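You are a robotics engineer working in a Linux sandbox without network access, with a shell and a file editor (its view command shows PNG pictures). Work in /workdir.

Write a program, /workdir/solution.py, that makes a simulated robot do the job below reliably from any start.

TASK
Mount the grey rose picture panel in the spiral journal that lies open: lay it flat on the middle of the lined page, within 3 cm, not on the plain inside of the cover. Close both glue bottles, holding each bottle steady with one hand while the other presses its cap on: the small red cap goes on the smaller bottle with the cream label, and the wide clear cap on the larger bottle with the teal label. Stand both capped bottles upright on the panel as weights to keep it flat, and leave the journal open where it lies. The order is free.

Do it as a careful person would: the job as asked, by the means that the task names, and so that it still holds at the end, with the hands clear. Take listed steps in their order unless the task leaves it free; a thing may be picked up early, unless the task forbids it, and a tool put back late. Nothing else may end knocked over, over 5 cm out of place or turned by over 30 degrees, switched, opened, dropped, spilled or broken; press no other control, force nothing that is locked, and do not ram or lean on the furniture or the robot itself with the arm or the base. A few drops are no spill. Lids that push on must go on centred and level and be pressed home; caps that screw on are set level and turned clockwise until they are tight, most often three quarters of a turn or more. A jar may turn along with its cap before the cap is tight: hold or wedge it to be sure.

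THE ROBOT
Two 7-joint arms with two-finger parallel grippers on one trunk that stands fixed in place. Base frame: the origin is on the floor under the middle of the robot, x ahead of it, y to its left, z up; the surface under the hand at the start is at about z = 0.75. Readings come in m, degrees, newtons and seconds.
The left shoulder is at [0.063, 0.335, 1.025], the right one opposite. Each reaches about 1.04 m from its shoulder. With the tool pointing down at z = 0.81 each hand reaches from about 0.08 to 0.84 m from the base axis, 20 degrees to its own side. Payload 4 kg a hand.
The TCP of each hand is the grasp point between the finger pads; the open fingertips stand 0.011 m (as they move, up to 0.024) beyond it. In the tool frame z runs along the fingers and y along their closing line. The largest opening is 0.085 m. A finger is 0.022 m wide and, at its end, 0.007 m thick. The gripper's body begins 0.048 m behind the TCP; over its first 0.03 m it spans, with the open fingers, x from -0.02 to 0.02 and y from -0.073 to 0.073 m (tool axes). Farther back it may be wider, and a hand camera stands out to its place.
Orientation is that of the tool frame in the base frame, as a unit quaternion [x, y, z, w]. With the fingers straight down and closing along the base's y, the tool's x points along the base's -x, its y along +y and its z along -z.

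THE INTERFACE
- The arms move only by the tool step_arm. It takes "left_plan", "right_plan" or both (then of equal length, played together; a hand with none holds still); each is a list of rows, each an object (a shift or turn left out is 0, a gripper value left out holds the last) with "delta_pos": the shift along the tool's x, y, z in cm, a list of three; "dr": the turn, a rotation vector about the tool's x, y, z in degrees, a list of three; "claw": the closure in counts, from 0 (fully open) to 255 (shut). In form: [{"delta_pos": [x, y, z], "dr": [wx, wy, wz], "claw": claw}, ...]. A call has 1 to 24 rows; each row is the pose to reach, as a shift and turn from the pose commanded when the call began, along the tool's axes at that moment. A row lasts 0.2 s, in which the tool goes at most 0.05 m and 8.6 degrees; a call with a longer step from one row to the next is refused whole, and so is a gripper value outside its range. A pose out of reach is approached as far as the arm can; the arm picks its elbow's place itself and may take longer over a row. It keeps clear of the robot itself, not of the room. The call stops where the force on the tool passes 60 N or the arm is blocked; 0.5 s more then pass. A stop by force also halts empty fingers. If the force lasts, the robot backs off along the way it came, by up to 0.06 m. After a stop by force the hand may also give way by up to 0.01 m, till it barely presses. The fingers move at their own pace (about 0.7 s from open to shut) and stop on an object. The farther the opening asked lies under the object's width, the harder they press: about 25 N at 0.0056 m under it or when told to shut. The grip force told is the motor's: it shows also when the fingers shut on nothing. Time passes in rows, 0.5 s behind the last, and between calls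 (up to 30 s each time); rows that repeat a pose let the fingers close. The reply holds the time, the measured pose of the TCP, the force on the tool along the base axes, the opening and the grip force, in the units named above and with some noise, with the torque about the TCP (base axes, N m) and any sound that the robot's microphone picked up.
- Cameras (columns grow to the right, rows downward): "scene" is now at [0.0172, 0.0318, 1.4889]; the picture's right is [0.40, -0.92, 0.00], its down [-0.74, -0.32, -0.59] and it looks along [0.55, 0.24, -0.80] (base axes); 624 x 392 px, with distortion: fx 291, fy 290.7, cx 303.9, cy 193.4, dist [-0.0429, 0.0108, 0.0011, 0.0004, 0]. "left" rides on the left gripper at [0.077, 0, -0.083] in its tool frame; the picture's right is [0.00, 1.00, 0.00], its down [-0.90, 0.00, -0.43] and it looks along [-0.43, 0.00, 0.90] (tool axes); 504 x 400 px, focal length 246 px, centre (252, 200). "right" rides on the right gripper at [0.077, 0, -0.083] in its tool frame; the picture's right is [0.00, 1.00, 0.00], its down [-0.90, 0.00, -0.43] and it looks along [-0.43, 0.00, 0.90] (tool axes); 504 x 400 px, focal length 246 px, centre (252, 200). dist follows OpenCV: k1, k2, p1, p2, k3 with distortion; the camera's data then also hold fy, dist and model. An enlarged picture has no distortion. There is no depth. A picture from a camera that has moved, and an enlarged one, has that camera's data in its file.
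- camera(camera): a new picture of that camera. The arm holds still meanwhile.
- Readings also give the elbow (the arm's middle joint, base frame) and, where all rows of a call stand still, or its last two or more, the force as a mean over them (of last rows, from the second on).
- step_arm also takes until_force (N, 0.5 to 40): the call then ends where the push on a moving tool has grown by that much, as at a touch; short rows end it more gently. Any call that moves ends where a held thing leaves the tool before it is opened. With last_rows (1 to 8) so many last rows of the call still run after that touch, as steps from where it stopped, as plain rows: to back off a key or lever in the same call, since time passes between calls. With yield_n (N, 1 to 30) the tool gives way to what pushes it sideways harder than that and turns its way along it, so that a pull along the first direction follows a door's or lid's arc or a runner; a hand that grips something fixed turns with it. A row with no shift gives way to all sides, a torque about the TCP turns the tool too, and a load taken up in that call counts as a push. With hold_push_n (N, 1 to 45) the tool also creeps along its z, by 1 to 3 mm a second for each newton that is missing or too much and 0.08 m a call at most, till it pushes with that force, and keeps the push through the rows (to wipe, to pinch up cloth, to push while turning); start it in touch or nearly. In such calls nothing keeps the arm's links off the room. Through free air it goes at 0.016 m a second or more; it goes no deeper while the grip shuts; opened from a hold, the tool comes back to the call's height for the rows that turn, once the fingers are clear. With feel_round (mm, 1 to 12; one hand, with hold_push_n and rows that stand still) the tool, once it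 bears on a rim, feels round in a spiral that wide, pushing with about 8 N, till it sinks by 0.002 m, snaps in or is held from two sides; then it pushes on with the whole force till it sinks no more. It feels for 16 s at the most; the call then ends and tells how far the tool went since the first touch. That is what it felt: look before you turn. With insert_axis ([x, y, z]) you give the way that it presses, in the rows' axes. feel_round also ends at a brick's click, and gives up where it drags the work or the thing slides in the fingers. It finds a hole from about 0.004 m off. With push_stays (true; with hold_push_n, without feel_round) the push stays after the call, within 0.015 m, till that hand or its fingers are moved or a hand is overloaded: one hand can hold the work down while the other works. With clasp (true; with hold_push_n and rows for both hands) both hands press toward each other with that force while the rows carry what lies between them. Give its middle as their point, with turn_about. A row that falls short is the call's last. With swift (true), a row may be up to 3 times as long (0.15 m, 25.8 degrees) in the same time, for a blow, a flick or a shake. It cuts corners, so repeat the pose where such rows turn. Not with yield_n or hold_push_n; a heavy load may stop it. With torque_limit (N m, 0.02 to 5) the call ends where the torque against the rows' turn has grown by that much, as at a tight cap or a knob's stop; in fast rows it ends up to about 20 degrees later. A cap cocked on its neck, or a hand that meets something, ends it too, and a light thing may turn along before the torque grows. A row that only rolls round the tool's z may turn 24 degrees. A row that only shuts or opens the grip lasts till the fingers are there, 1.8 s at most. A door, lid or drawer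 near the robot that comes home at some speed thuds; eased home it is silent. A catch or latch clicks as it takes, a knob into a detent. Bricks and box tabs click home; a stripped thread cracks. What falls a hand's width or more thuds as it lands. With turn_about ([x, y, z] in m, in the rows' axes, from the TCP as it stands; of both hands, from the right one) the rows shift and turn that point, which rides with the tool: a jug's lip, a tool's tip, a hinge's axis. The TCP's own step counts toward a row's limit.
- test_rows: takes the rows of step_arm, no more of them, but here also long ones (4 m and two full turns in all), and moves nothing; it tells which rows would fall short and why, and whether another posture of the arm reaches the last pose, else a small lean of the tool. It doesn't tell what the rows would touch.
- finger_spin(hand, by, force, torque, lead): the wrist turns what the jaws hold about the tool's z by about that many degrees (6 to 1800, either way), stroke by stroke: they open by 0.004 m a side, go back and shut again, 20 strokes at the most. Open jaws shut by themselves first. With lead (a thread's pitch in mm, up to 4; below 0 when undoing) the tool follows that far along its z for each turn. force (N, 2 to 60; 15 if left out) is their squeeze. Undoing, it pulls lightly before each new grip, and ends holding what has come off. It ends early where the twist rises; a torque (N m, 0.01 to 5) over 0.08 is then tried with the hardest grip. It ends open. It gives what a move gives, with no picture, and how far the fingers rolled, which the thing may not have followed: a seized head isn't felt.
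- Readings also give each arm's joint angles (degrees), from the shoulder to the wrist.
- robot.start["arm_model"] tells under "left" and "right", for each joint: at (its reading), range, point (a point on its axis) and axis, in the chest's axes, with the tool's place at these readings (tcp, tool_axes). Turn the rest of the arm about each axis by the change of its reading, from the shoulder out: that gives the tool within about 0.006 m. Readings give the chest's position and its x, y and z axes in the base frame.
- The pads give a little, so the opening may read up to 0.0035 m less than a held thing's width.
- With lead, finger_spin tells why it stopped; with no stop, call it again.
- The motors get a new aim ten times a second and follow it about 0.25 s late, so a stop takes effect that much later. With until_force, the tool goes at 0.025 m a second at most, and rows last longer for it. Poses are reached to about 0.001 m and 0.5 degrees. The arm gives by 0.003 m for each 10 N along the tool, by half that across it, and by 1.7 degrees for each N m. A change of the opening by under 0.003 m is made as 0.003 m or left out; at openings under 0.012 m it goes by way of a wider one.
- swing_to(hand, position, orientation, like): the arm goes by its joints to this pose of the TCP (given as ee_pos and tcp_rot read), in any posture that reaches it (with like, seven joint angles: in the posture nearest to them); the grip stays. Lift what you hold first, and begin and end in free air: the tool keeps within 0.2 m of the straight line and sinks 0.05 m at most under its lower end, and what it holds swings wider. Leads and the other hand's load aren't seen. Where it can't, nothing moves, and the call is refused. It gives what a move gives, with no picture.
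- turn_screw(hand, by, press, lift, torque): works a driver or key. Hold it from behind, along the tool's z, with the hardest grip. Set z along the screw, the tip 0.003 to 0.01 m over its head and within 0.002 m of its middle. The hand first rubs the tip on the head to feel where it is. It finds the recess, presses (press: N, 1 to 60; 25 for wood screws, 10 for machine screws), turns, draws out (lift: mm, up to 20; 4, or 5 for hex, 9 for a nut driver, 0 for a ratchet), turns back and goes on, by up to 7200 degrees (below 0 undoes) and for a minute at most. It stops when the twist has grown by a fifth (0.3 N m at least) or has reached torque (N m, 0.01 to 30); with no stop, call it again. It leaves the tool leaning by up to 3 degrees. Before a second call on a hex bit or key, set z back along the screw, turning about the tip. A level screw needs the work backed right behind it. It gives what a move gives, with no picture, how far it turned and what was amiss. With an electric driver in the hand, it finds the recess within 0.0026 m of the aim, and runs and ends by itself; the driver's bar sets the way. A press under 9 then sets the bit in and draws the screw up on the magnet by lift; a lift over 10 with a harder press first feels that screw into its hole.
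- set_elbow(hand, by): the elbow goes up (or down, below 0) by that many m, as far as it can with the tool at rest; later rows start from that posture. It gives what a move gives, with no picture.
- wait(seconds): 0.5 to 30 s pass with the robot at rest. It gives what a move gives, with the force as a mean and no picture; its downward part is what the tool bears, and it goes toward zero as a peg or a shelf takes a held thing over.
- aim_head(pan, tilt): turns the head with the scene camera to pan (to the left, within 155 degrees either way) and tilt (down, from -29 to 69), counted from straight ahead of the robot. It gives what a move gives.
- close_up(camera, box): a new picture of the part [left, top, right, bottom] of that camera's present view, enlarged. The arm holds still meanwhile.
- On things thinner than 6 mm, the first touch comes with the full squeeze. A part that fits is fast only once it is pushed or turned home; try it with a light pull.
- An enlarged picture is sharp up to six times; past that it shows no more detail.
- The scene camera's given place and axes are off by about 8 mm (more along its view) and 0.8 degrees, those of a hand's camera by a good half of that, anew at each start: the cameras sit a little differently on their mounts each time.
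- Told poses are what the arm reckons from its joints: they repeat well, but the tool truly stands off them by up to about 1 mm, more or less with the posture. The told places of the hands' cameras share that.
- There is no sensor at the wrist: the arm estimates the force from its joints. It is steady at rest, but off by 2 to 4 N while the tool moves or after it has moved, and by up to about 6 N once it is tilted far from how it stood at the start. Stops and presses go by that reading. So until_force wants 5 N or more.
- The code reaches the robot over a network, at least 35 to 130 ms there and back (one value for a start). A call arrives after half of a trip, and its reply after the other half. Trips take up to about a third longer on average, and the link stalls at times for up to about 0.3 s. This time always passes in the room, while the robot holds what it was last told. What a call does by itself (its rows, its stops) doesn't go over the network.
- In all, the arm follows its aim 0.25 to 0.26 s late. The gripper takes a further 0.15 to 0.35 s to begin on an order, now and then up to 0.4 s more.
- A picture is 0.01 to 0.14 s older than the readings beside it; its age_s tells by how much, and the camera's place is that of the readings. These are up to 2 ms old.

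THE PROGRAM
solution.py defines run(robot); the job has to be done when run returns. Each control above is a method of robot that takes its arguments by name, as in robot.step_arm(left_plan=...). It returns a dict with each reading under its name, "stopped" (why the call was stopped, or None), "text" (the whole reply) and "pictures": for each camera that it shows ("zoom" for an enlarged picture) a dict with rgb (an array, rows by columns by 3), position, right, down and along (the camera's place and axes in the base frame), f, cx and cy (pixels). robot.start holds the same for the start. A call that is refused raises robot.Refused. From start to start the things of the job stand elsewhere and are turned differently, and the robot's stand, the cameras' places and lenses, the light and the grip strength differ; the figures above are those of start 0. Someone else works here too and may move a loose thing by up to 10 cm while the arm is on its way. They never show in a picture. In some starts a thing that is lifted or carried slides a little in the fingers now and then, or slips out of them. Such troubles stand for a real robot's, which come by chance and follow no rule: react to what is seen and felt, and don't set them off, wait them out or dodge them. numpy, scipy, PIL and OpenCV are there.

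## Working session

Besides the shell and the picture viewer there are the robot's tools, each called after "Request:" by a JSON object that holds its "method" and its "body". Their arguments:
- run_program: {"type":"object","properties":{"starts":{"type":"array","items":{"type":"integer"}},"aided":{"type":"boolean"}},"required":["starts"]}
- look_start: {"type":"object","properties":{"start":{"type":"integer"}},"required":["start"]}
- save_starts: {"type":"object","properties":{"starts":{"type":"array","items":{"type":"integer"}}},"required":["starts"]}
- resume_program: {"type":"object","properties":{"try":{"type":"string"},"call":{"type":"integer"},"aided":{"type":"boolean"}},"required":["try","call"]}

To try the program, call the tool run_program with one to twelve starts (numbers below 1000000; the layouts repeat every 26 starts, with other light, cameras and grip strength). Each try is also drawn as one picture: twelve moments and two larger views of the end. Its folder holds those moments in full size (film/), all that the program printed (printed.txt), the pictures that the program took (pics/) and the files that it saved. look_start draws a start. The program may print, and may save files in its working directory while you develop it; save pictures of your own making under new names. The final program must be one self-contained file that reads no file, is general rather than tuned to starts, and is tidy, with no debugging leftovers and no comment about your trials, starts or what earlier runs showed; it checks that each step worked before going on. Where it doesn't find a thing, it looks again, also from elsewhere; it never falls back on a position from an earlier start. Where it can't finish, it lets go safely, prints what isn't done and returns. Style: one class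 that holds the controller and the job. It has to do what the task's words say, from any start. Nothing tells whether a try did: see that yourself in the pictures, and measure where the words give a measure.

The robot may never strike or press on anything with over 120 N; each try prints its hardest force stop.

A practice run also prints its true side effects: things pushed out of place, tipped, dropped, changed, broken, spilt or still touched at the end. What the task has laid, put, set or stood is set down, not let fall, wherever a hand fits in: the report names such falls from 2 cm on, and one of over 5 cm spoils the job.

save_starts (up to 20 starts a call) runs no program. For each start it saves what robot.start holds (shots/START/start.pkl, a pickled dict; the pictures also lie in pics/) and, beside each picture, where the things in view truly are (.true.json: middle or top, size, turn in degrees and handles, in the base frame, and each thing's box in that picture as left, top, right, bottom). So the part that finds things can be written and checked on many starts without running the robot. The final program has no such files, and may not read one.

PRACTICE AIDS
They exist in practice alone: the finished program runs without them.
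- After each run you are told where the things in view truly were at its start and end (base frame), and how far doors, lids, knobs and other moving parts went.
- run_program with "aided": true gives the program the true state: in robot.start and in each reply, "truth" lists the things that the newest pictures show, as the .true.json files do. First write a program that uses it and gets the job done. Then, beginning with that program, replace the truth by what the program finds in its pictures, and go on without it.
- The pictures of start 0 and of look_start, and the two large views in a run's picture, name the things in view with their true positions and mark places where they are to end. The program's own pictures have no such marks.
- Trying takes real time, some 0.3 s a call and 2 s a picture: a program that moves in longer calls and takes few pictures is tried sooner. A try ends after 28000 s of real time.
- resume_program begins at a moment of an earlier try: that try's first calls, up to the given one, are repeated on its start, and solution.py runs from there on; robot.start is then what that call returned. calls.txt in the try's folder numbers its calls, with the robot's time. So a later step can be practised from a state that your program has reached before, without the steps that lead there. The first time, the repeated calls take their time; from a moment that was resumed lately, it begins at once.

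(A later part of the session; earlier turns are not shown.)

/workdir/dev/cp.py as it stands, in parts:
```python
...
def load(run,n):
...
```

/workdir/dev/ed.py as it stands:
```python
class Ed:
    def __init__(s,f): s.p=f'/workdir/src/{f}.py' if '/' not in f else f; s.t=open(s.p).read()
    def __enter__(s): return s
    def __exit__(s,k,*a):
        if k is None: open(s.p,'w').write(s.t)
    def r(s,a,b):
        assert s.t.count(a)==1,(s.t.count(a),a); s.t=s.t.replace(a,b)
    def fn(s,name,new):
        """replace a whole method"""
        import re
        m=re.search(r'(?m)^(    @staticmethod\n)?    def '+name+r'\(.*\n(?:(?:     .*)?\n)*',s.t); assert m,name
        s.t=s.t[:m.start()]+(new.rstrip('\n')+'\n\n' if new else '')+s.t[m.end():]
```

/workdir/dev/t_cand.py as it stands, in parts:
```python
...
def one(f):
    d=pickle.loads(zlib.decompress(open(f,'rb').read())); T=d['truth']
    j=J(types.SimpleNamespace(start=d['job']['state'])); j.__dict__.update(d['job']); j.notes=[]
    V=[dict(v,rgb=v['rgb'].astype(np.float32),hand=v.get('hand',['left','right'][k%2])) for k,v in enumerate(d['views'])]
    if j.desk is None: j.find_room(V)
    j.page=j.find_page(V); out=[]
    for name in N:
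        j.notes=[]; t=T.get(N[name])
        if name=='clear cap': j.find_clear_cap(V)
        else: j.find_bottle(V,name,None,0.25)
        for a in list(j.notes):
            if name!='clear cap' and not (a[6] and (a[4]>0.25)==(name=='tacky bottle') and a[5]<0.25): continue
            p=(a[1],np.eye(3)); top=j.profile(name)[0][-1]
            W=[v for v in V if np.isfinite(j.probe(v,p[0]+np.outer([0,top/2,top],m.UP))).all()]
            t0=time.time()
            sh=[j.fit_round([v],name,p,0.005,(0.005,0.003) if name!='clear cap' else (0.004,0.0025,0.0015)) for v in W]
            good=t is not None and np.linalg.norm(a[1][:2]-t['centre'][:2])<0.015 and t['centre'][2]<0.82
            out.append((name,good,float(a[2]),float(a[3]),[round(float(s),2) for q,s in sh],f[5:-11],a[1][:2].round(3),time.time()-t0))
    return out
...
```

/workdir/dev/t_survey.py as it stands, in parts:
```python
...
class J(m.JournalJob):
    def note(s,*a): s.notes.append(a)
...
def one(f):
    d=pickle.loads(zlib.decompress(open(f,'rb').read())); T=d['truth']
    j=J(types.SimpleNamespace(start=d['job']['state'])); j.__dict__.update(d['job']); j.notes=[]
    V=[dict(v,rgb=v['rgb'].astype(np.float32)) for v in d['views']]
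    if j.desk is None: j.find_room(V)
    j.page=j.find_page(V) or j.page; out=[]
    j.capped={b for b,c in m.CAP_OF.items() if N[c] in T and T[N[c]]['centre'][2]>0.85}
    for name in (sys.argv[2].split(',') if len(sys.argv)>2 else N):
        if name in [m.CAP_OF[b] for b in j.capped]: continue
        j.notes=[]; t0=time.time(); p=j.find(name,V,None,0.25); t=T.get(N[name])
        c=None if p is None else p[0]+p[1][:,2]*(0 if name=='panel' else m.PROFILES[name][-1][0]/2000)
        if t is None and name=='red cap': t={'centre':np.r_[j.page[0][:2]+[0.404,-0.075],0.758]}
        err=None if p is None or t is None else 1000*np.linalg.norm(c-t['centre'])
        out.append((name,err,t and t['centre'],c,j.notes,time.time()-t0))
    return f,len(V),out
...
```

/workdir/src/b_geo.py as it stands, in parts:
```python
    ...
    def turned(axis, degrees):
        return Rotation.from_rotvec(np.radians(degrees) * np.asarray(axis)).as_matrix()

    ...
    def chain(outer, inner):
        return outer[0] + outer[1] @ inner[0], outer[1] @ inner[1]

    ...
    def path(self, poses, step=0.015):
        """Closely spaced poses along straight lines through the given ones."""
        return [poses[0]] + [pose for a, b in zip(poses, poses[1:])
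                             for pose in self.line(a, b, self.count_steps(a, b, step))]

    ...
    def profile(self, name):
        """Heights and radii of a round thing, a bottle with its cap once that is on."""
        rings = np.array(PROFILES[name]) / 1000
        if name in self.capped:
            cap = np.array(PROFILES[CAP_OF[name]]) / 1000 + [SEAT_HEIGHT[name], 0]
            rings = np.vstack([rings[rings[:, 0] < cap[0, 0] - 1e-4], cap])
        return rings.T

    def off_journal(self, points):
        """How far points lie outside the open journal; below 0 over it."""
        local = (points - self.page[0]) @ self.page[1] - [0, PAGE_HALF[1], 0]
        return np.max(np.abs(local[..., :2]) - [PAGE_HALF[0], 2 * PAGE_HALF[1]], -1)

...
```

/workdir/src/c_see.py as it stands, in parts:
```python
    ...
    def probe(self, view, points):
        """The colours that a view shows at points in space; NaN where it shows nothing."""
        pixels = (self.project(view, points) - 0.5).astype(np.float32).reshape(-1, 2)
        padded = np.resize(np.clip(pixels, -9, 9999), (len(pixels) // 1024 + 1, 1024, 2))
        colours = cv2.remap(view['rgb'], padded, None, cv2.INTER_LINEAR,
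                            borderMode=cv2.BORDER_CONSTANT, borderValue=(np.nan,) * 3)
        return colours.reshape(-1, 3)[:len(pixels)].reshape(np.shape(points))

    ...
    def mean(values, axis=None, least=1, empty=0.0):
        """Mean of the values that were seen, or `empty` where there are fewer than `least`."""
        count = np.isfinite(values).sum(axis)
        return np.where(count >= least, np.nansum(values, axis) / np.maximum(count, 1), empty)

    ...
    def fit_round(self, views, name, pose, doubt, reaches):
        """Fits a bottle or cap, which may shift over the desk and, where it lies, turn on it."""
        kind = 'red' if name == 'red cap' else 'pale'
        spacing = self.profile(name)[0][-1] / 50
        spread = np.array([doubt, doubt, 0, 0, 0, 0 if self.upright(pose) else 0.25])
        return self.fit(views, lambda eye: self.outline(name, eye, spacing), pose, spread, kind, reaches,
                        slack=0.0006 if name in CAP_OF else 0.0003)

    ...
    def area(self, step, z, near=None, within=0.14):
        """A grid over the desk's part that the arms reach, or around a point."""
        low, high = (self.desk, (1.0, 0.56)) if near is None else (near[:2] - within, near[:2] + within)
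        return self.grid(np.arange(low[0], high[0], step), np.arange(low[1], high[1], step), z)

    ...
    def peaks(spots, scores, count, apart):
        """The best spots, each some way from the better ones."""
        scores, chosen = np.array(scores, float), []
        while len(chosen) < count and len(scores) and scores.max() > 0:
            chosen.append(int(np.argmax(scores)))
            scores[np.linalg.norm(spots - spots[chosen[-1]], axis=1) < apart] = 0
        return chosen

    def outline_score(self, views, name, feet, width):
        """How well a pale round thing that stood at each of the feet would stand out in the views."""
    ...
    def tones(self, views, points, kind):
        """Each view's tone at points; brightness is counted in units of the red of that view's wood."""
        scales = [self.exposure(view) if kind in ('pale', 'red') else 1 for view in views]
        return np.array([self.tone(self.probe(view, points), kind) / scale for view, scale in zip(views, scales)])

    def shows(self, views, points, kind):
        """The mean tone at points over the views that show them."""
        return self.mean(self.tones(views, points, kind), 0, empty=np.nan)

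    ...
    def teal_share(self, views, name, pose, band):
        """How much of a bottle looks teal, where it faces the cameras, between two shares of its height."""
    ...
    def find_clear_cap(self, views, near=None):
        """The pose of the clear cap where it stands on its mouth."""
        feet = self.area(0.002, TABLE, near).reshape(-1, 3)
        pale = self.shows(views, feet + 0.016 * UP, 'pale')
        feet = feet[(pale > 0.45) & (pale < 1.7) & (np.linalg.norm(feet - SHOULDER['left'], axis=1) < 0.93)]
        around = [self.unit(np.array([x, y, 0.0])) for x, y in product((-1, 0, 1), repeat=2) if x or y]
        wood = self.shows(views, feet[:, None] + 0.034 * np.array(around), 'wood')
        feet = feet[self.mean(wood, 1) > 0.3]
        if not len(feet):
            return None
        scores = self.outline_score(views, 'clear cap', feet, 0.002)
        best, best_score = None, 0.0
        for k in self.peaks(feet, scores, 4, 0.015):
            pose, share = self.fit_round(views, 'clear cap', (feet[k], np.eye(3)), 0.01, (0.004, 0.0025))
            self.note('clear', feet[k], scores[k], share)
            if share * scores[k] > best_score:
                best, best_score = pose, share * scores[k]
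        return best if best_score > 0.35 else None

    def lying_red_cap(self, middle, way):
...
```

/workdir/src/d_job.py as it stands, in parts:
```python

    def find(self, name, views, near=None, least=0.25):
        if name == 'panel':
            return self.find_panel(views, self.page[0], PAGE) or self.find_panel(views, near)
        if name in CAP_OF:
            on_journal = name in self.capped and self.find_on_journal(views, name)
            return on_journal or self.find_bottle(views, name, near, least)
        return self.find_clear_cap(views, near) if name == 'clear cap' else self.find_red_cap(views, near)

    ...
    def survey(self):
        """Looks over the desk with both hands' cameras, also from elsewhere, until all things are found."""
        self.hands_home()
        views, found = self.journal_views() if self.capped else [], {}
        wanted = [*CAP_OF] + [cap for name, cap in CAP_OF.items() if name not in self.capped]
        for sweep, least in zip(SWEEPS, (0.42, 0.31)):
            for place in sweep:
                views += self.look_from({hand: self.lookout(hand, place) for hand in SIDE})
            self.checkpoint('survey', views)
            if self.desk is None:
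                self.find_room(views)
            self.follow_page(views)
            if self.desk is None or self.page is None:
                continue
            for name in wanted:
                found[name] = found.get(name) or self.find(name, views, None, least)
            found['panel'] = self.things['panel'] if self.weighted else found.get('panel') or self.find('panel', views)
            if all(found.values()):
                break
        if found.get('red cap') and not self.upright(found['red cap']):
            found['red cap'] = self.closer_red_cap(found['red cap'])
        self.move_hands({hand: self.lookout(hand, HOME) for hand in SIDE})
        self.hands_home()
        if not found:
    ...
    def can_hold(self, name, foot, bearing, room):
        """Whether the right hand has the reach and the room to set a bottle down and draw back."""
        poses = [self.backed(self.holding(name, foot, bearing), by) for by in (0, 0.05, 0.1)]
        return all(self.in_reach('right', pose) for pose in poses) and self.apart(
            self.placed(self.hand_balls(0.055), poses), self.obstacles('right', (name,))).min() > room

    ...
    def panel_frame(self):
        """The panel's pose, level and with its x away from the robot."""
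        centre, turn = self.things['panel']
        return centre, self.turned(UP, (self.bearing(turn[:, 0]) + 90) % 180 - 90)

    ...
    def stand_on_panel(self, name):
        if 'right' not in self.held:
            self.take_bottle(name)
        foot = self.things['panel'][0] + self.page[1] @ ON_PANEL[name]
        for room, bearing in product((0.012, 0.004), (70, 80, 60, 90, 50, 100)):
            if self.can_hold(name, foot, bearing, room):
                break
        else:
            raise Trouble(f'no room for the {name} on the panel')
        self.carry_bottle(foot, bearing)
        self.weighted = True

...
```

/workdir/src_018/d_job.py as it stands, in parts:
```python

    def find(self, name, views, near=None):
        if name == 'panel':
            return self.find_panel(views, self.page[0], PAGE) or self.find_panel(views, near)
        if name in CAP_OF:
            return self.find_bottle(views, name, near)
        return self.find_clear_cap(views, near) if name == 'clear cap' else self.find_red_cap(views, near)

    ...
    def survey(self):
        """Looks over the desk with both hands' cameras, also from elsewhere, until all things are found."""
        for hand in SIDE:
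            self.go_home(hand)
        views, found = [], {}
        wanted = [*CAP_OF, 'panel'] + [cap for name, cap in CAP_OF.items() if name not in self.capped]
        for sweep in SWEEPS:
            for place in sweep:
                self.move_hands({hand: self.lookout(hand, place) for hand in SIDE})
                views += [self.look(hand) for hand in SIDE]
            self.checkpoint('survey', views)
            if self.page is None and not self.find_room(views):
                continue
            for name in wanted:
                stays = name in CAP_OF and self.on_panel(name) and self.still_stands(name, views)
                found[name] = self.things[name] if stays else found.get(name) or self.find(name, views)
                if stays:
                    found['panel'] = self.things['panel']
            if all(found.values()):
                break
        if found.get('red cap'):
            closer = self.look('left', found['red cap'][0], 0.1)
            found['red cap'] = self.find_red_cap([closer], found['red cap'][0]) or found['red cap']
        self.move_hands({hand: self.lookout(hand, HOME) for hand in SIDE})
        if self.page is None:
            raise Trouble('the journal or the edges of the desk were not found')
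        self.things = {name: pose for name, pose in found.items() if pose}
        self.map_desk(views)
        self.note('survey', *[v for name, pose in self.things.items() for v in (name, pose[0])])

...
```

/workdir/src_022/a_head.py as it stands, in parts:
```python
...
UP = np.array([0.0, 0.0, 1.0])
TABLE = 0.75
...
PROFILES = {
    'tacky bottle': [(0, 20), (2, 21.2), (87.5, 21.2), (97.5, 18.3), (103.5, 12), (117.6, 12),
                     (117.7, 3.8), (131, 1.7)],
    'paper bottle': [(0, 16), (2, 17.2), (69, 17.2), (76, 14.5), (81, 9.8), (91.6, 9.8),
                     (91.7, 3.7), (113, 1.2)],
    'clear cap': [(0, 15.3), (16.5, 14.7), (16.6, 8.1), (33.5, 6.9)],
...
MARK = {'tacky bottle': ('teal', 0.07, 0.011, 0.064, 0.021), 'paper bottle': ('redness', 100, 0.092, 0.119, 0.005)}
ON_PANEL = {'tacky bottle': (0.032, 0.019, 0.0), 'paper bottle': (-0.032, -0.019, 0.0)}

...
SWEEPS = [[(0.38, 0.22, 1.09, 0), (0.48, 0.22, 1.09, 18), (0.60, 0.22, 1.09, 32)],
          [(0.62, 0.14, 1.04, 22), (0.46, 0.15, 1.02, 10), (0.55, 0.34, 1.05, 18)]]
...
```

```bash
cd /workdir; python3 - <<'E'
import sys; sys.path.insert(0,'dev')
from ed import Ed
with Ed('c_see') as e:
    e.fn('find_bottle','''    def candidates(self, views, name, feet, width):
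        """The likeliest poses of a pale round thing that stands at one of the feet, each with its score."""
        scores = self.outline_score(views, name, feet, width) if len(feet) else []
        axis = np.outer([0, 0.5, 1], self.profile(name)[0][-1] * UP)
        reaches = np.array([1.8, 1.1, 0.8]) * width
        for k in self.peaks(feet, scores, 5, 7 * width):
            pose = self.fit_round(views, name, (feet[k], np.eye(3)), 0.01, reaches[:2])[0]
            shares = [self.fit_round([view], name, pose, 0.005, reaches)[1] for view in views
                      if np.isfinite(self.probe(view, pose[0] + axis)).mean() > 0.5]
            self.note('candidate', name, pose[0], scores[k], shares)
            yield pose, scores[k] * self.mean(np.array(shares)) ** 2

    def find_bottle(self, views, name, near=None):
        """The pose of an upright bottle, told from other things by its outline, its solid body and its label."""
        top, radius = np.array([PROFILES[name][-1][0], PROFILES[name][1][1]]) / 1000
        feet = self.area(0.003, TABLE, near).reshape(-1, 3)
        feet = feet[self.off_journal(feet) > 0]
        for share in (0.55, 0.7):
            feet = feet[self.shows(views, feet + share * top * UP, 'pale') > 0.5]
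        feet = feet[self.shows(views, feet + 0.75 * top * UP, 'wood') < 0.2]
        body = np.array([self.turned(UP, angle) @ [0.75 * radius, 0, 0.62 * top] for angle in range(0, 360, 30)])
        best, best_score = None, 0.32 if near is None else 0.2
        for pose, score in self.candidates(views, name, feet, 0.003):
            label, shoulder = (self.teal_share(views, name, pose, band) for band in ((0.11, 0.35), (0.6, 0.78)))
            labelled = (label > 0.25) == (name == 'tacky bottle') and shoulder < 0.25
            solid = self.mean(self.tones(views, pose[0] + body, 'wood'), empty=1.0) < 0.12
            self.note('bottle', name, pose[0], score, labelled, solid)
            if labelled and solid and score > best_score:
                best, best_score = pose, score
        return best
''')
    e.r("""        feet = feet[self.mean(wood, 1) > 0.3]
        if not len(feet):
            return None
        scores = self.outline_score(views, 'clear cap', feet, 0.002)
        best, best_score = None, 0.0
        for k in self.peaks(feet, scores, 4, 0.015):
            pose, share = self.fit_round(views, 'clear cap', (feet[k], np.eye(3)), 0.01, (0.004, 0.0025))
            self.note('clear', feet[k], scores[k], share)
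            if share * scores[k] > best_score:
                best, best_score = pose, share * scores[k]
        return best if best_score > 0.35 else None
""","""        found = self.candidates(views, 'clear cap', feet[self.mean(wood, 1) > 0.3], 0.002)
        pose, score = max(found, key=lambda pair: pair[1], default=(None, 0))
        return pose if score > (0.54 if near is None else 0.4) else None
""")
with Ed('d_job') as e:
    e.r("def find(self, name, views, near=None, least=0.25):","def find(self, name, views, near=None):")
    e.r("self.find_bottle(views, name, near, least)","self.find_bottle(views, name, near)")
    e.r("for sweep, least in zip(SWEEPS, (0.42, 0.31)):","for sweep in SWEEPS:")
    e.r("self.find(name, views, None, least)","self.find(name, views)")
    e.r("""        foot = self.things['panel'][0] + self.page[1] @ ON_PANEL[name]
        for room, bearing in product((0.012, 0.004), (70, 80, 60, 90, 50, 100)):
            if self.can_hold(name, foot, bearing, room):""","""        for room, place, bearing in product((0.012, 0.004), ON_PANEL, (70, 80, 60, 90, 50, 100)):
            foot = self.chain(self.panel_frame(), (np.array([*place, 0]), np.eye(3)))[0]
            if self.can_hold(name, foot, bearing, room):""")
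with Ed('a_head') as e:
    e.r("ON_PANEL = {'tacky bottle': (0.032, 0.019, 0.0), 'paper bottle': (-0.032, -0.019, 0.0)}","# Places for the bottles on the panel, the best first.\nON_PANEL = [(0.032, 0.019), (-0.032, -0.019), (-0.042, -0.026), (0.042, -0.026), (-0.042, 0.026), (0.042, 0.026)]")
with Ed('/workdir/dev/t_survey.py') as e:
    e.r("j.find(name,V,None,0.25)","j.find(name,V)")
    e.r("V=[dict(v,rgb=v['rgb'].astype(np.float32)) for v in d['views']]","V=[dict(v,rgb=v['rgb'].astype(np.float32),hand=v.get('hand',['left','right'][k%2])) for k,v in enumerate(d['views'])]")
    e.r("[:6]","[:4]")
E
python3 dev/t_survey.py 024,025 'paper bottle,tacky bottle,clear cap'; cat > /tmp/c3.py <<'E'
import pickle,numpy as np
R=pickle.load(open('/tmp/survey.pkl','rb'))
S={}
for f,n,out in R:
    for o in out:
        for a in o[4]:
            if a[0]=='on journal':
                S.setdefault((o[0],'journal',o[2][2]>0.82),[]).append(round(float(a[2]),2)); continue
            if a[0]=='bottle' and a[4] and a[5]: sc=a[3]
            elif a[0]=='candidate' and o[0]=='clear cap': sc=a[3]*np.mean(a[4] or [0])**2
            else: continue
            S.setdefault((o[0],'',o[2] is not None and np.linalg.norm(a[2][:2]-o[2][:2])<0.015),[]).append(round(float(sc),2))
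for k in sorted(S): print(k,len(S[k]),sorted(S[k],reverse=not k[2])[:8])
E
python3 /tmp/c3.py
```

```text
tacky bottle 56 err [2.4 4.  7.2] cpu 2.1
paper bottle 56 err [2.3 3.3 5.5] cpu 2.1
    025_start45/cp_013 6 None [0.546, -0.124, 0.806] None
    025_start45/cp_091 6 None [0.546, -0.124, 0.806] None
clear cap 37 err [1.7 2.7 2.9] cpu 3.9
('clear cap', '', np.False_) 148 [0.4, 0.39, 0.37, 0.36, 0.36, 0.36, 0.35, 0.35]
('clear cap', '', np.True_) 37 [0.71, 0.72, 0.73, 0.73, 0.78, 0.79, 0.81, 0.82]
('paper bottle', '', np.False_) 12 [0.26, 0.18, 0.17, 0.16, 0.15, 0.13, 0.12, 0.12]
('paper bottle', '', np.True_) 50 [0.58, 0.58, 0.64, 0.67, 0.67, 0.68, 0.7, 0.72]
('paper bottle', 'journal', True) 4 [0.64, 0.67, 0.69, 0.75]
('tacky bottle', '', np.False_) 2 [0.22, 0.21]
('tacky bottle', '', np.True_) 38 [0.44, 0.44, 0.51, 0.53, 0.53, 0.53, 0.54, 0.54]
('tacky bottle', 'journal', False) 1 [0.0]
('tacky bottle', 'journal', True) 18 [0.54, 0.61, 0.62, 0.64, 0.67, 0.69, 0.69, 0.71]
```

```bash
cd /workdir && ls && wc -l src/*.py && cat dev/mk.py && ls runs | tail -20
```

```text
dev
pics
runs
shots
solution.py
src
src_018
src_019
src_022
start0
v
   76 src/a_head.py
  328 src/b_geo.py
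  483 src/c_see.py
  614 src/d_job.py
 1501 total
"""mk.py dev [resume TRY TAG [code]] | final"""
import sys,re,pickle,base64,glob,zlib
src=''.join(open(f'/workdir/src/{f}.py').read() for f in ('a_head','b_geo','c_see','d_job'))
HOOKS=r'''

import pickle, base64, zlib, traceback
np.set_printoptions(precision=3, suppress=True, linewidth=200)
KEYS = ('mount', 'things', 'held', 'capped', 'page', 'desk', 'bare', 'lamp')
class Stop(BaseException): pass
ROUNDS = 9
class Dev(JournalJob):
    calls = 0; log = None; STOP = %(stop)r; truth = {}
    def say(self, *a):
        if Dev.log is None: Dev.log = open('log.txt', 'w')
        print('[%%d t%%.0f]' %% (self.calls, self.state['time']), *a, file=Dev.log, flush=True)
    def note(self, *a):
        self.say(*[v if isinstance(v, (str, type(None), bool, np.bool_)) else np.round(v, 3) for v in a])
    def call(self, control, **kw):
        r = JournalJob.call(self, control, **kw); self.calls += 1
        for t in r.get('truth') or []: self.truth[t['name']] = t
        extra = [l for l in r['text'].split('\n') if not l.startswith(('time', 'left_', 'right_', 'chest', 'head pan', 'left joints', 'right joints', 'truth'))]
        if control in ('step_arm', 'swing_to'):
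            for h in SIDE:
                if h + '_plan' in kw or kw.get('hand') == h:
                    self.say('  ', control[:5], h, np.array(r[h + '_ee_pos']), 'q', np.round(r[h + '_joint angles']).astype(int), 'F', r[h + '_ft_force'], 'gap', r[h + '_finger_gap'], self.slid(h, r), ' | '.join(extra)[:300])
        return r
    def slid(self, h, r):
        N = {'panel': 'rose picture panel', 'tacky bottle': 'tacky glue bottle', 'paper bottle': 'paper glue bottle', 'clear cap': 'clear glue cap', 'red cap': 'red nozzle cap'}
        if h not in self.held: return ''
        n = self.held[h][0]; t = [t for t in r.get('truth') or [] if t['name'] == N.get(n)]
        if not t: return 'H'
        p = self.in_hand(h); c = p[0] + p[1][:, 2] * (0 if n == 'panel' else PROFILES[n][-1][0] / 2000)
        return 'H%%s/%%s' %% (np.round(1000 * (np.array(t[0]['centre']) - c)).astype(int), t[0].get('tilt'))
    def checkpoint(self, tag, views=None):
        self.say('== checkpoint', tag)
        d = {k: getattr(self, k) for k in self.__dict__ if k not in ('robot', 'calls', 'state')}
        d['state'] = {k: v for k, v in self.state.items() if k != 'pictures'}
        pack = None if views is None else [{k: (v.astype(np.float16) if k == 'rgb' else v) for k, v in w.items() if k != 'whole'} for w in views]
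        open('cp_%%03d_%%s.pkl' %% (self.calls, tag), 'wb').write(zlib.compress(pickle.dumps({'job': d, 'views': pack, 'truth': dict(self.truth)}), 1))
    def debug_trouble(self):
        self.say(traceback.format_exc()[-700:])
        self.checkpoint('trouble')
        if self.STOP: raise Stop
def run(robot):
    job = Dev(robot)
    try:
%(body)s
    except Stop: print('stopped for debugging')
    print('calls', job.calls, 'time', job.state['time'])
'''
if sys.argv[1]=='final':
    src=re.sub(r'(?m)^ *self\.(note|checkpoint|debug_trouble)\(.*\)\n','',src)
else:
    body='        job.run()'
    if len(sys.argv)>2:
        f=glob.glob(f'/workdir/runs/{sys.argv[2]}/cp_{sys.argv[3]}*.pkl')[0]
        d=pickle.loads(zlib.decompress(open(f,'rb').read()))['job']; d.pop('state'); n=int(f.split('cp_')[1][:3])
        blob=base64.b64encode(zlib.compress(pickle.dumps(d))).decode()
        code=sys.argv[4] if len(sys.argv)>4 else ''
        body=f"        job.__dict__.update(pickle.loads(zlib.decompress(base64.b64decode({blob!r})))); job.calls = {n}; Dev.prepare = lambda s: None\n"
        if code: body+=f"        try: {code}\n        except Trouble as e: print('Trouble', e); job.debug_trouble(); job.let_go()\n"
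        body+="        job.run()"
        print('resume at call',n)
    src+=HOOKS%dict(stop=sys.argv[1]=='stop',body=body)
open('/workdir/solution.py','w').write(src); compile(src,'s','exec'); print(len(src.splitlines()),'lines')
022_start16
022_start17
022_start18
022_start19
022_start20
022_start21
024_start14
024_start18
024_start22
024_start23
024_start24
024_start25
025_start14
025_start18
025_start40
025_start41
025_start42
025_start43
025_start44
025_start45
```

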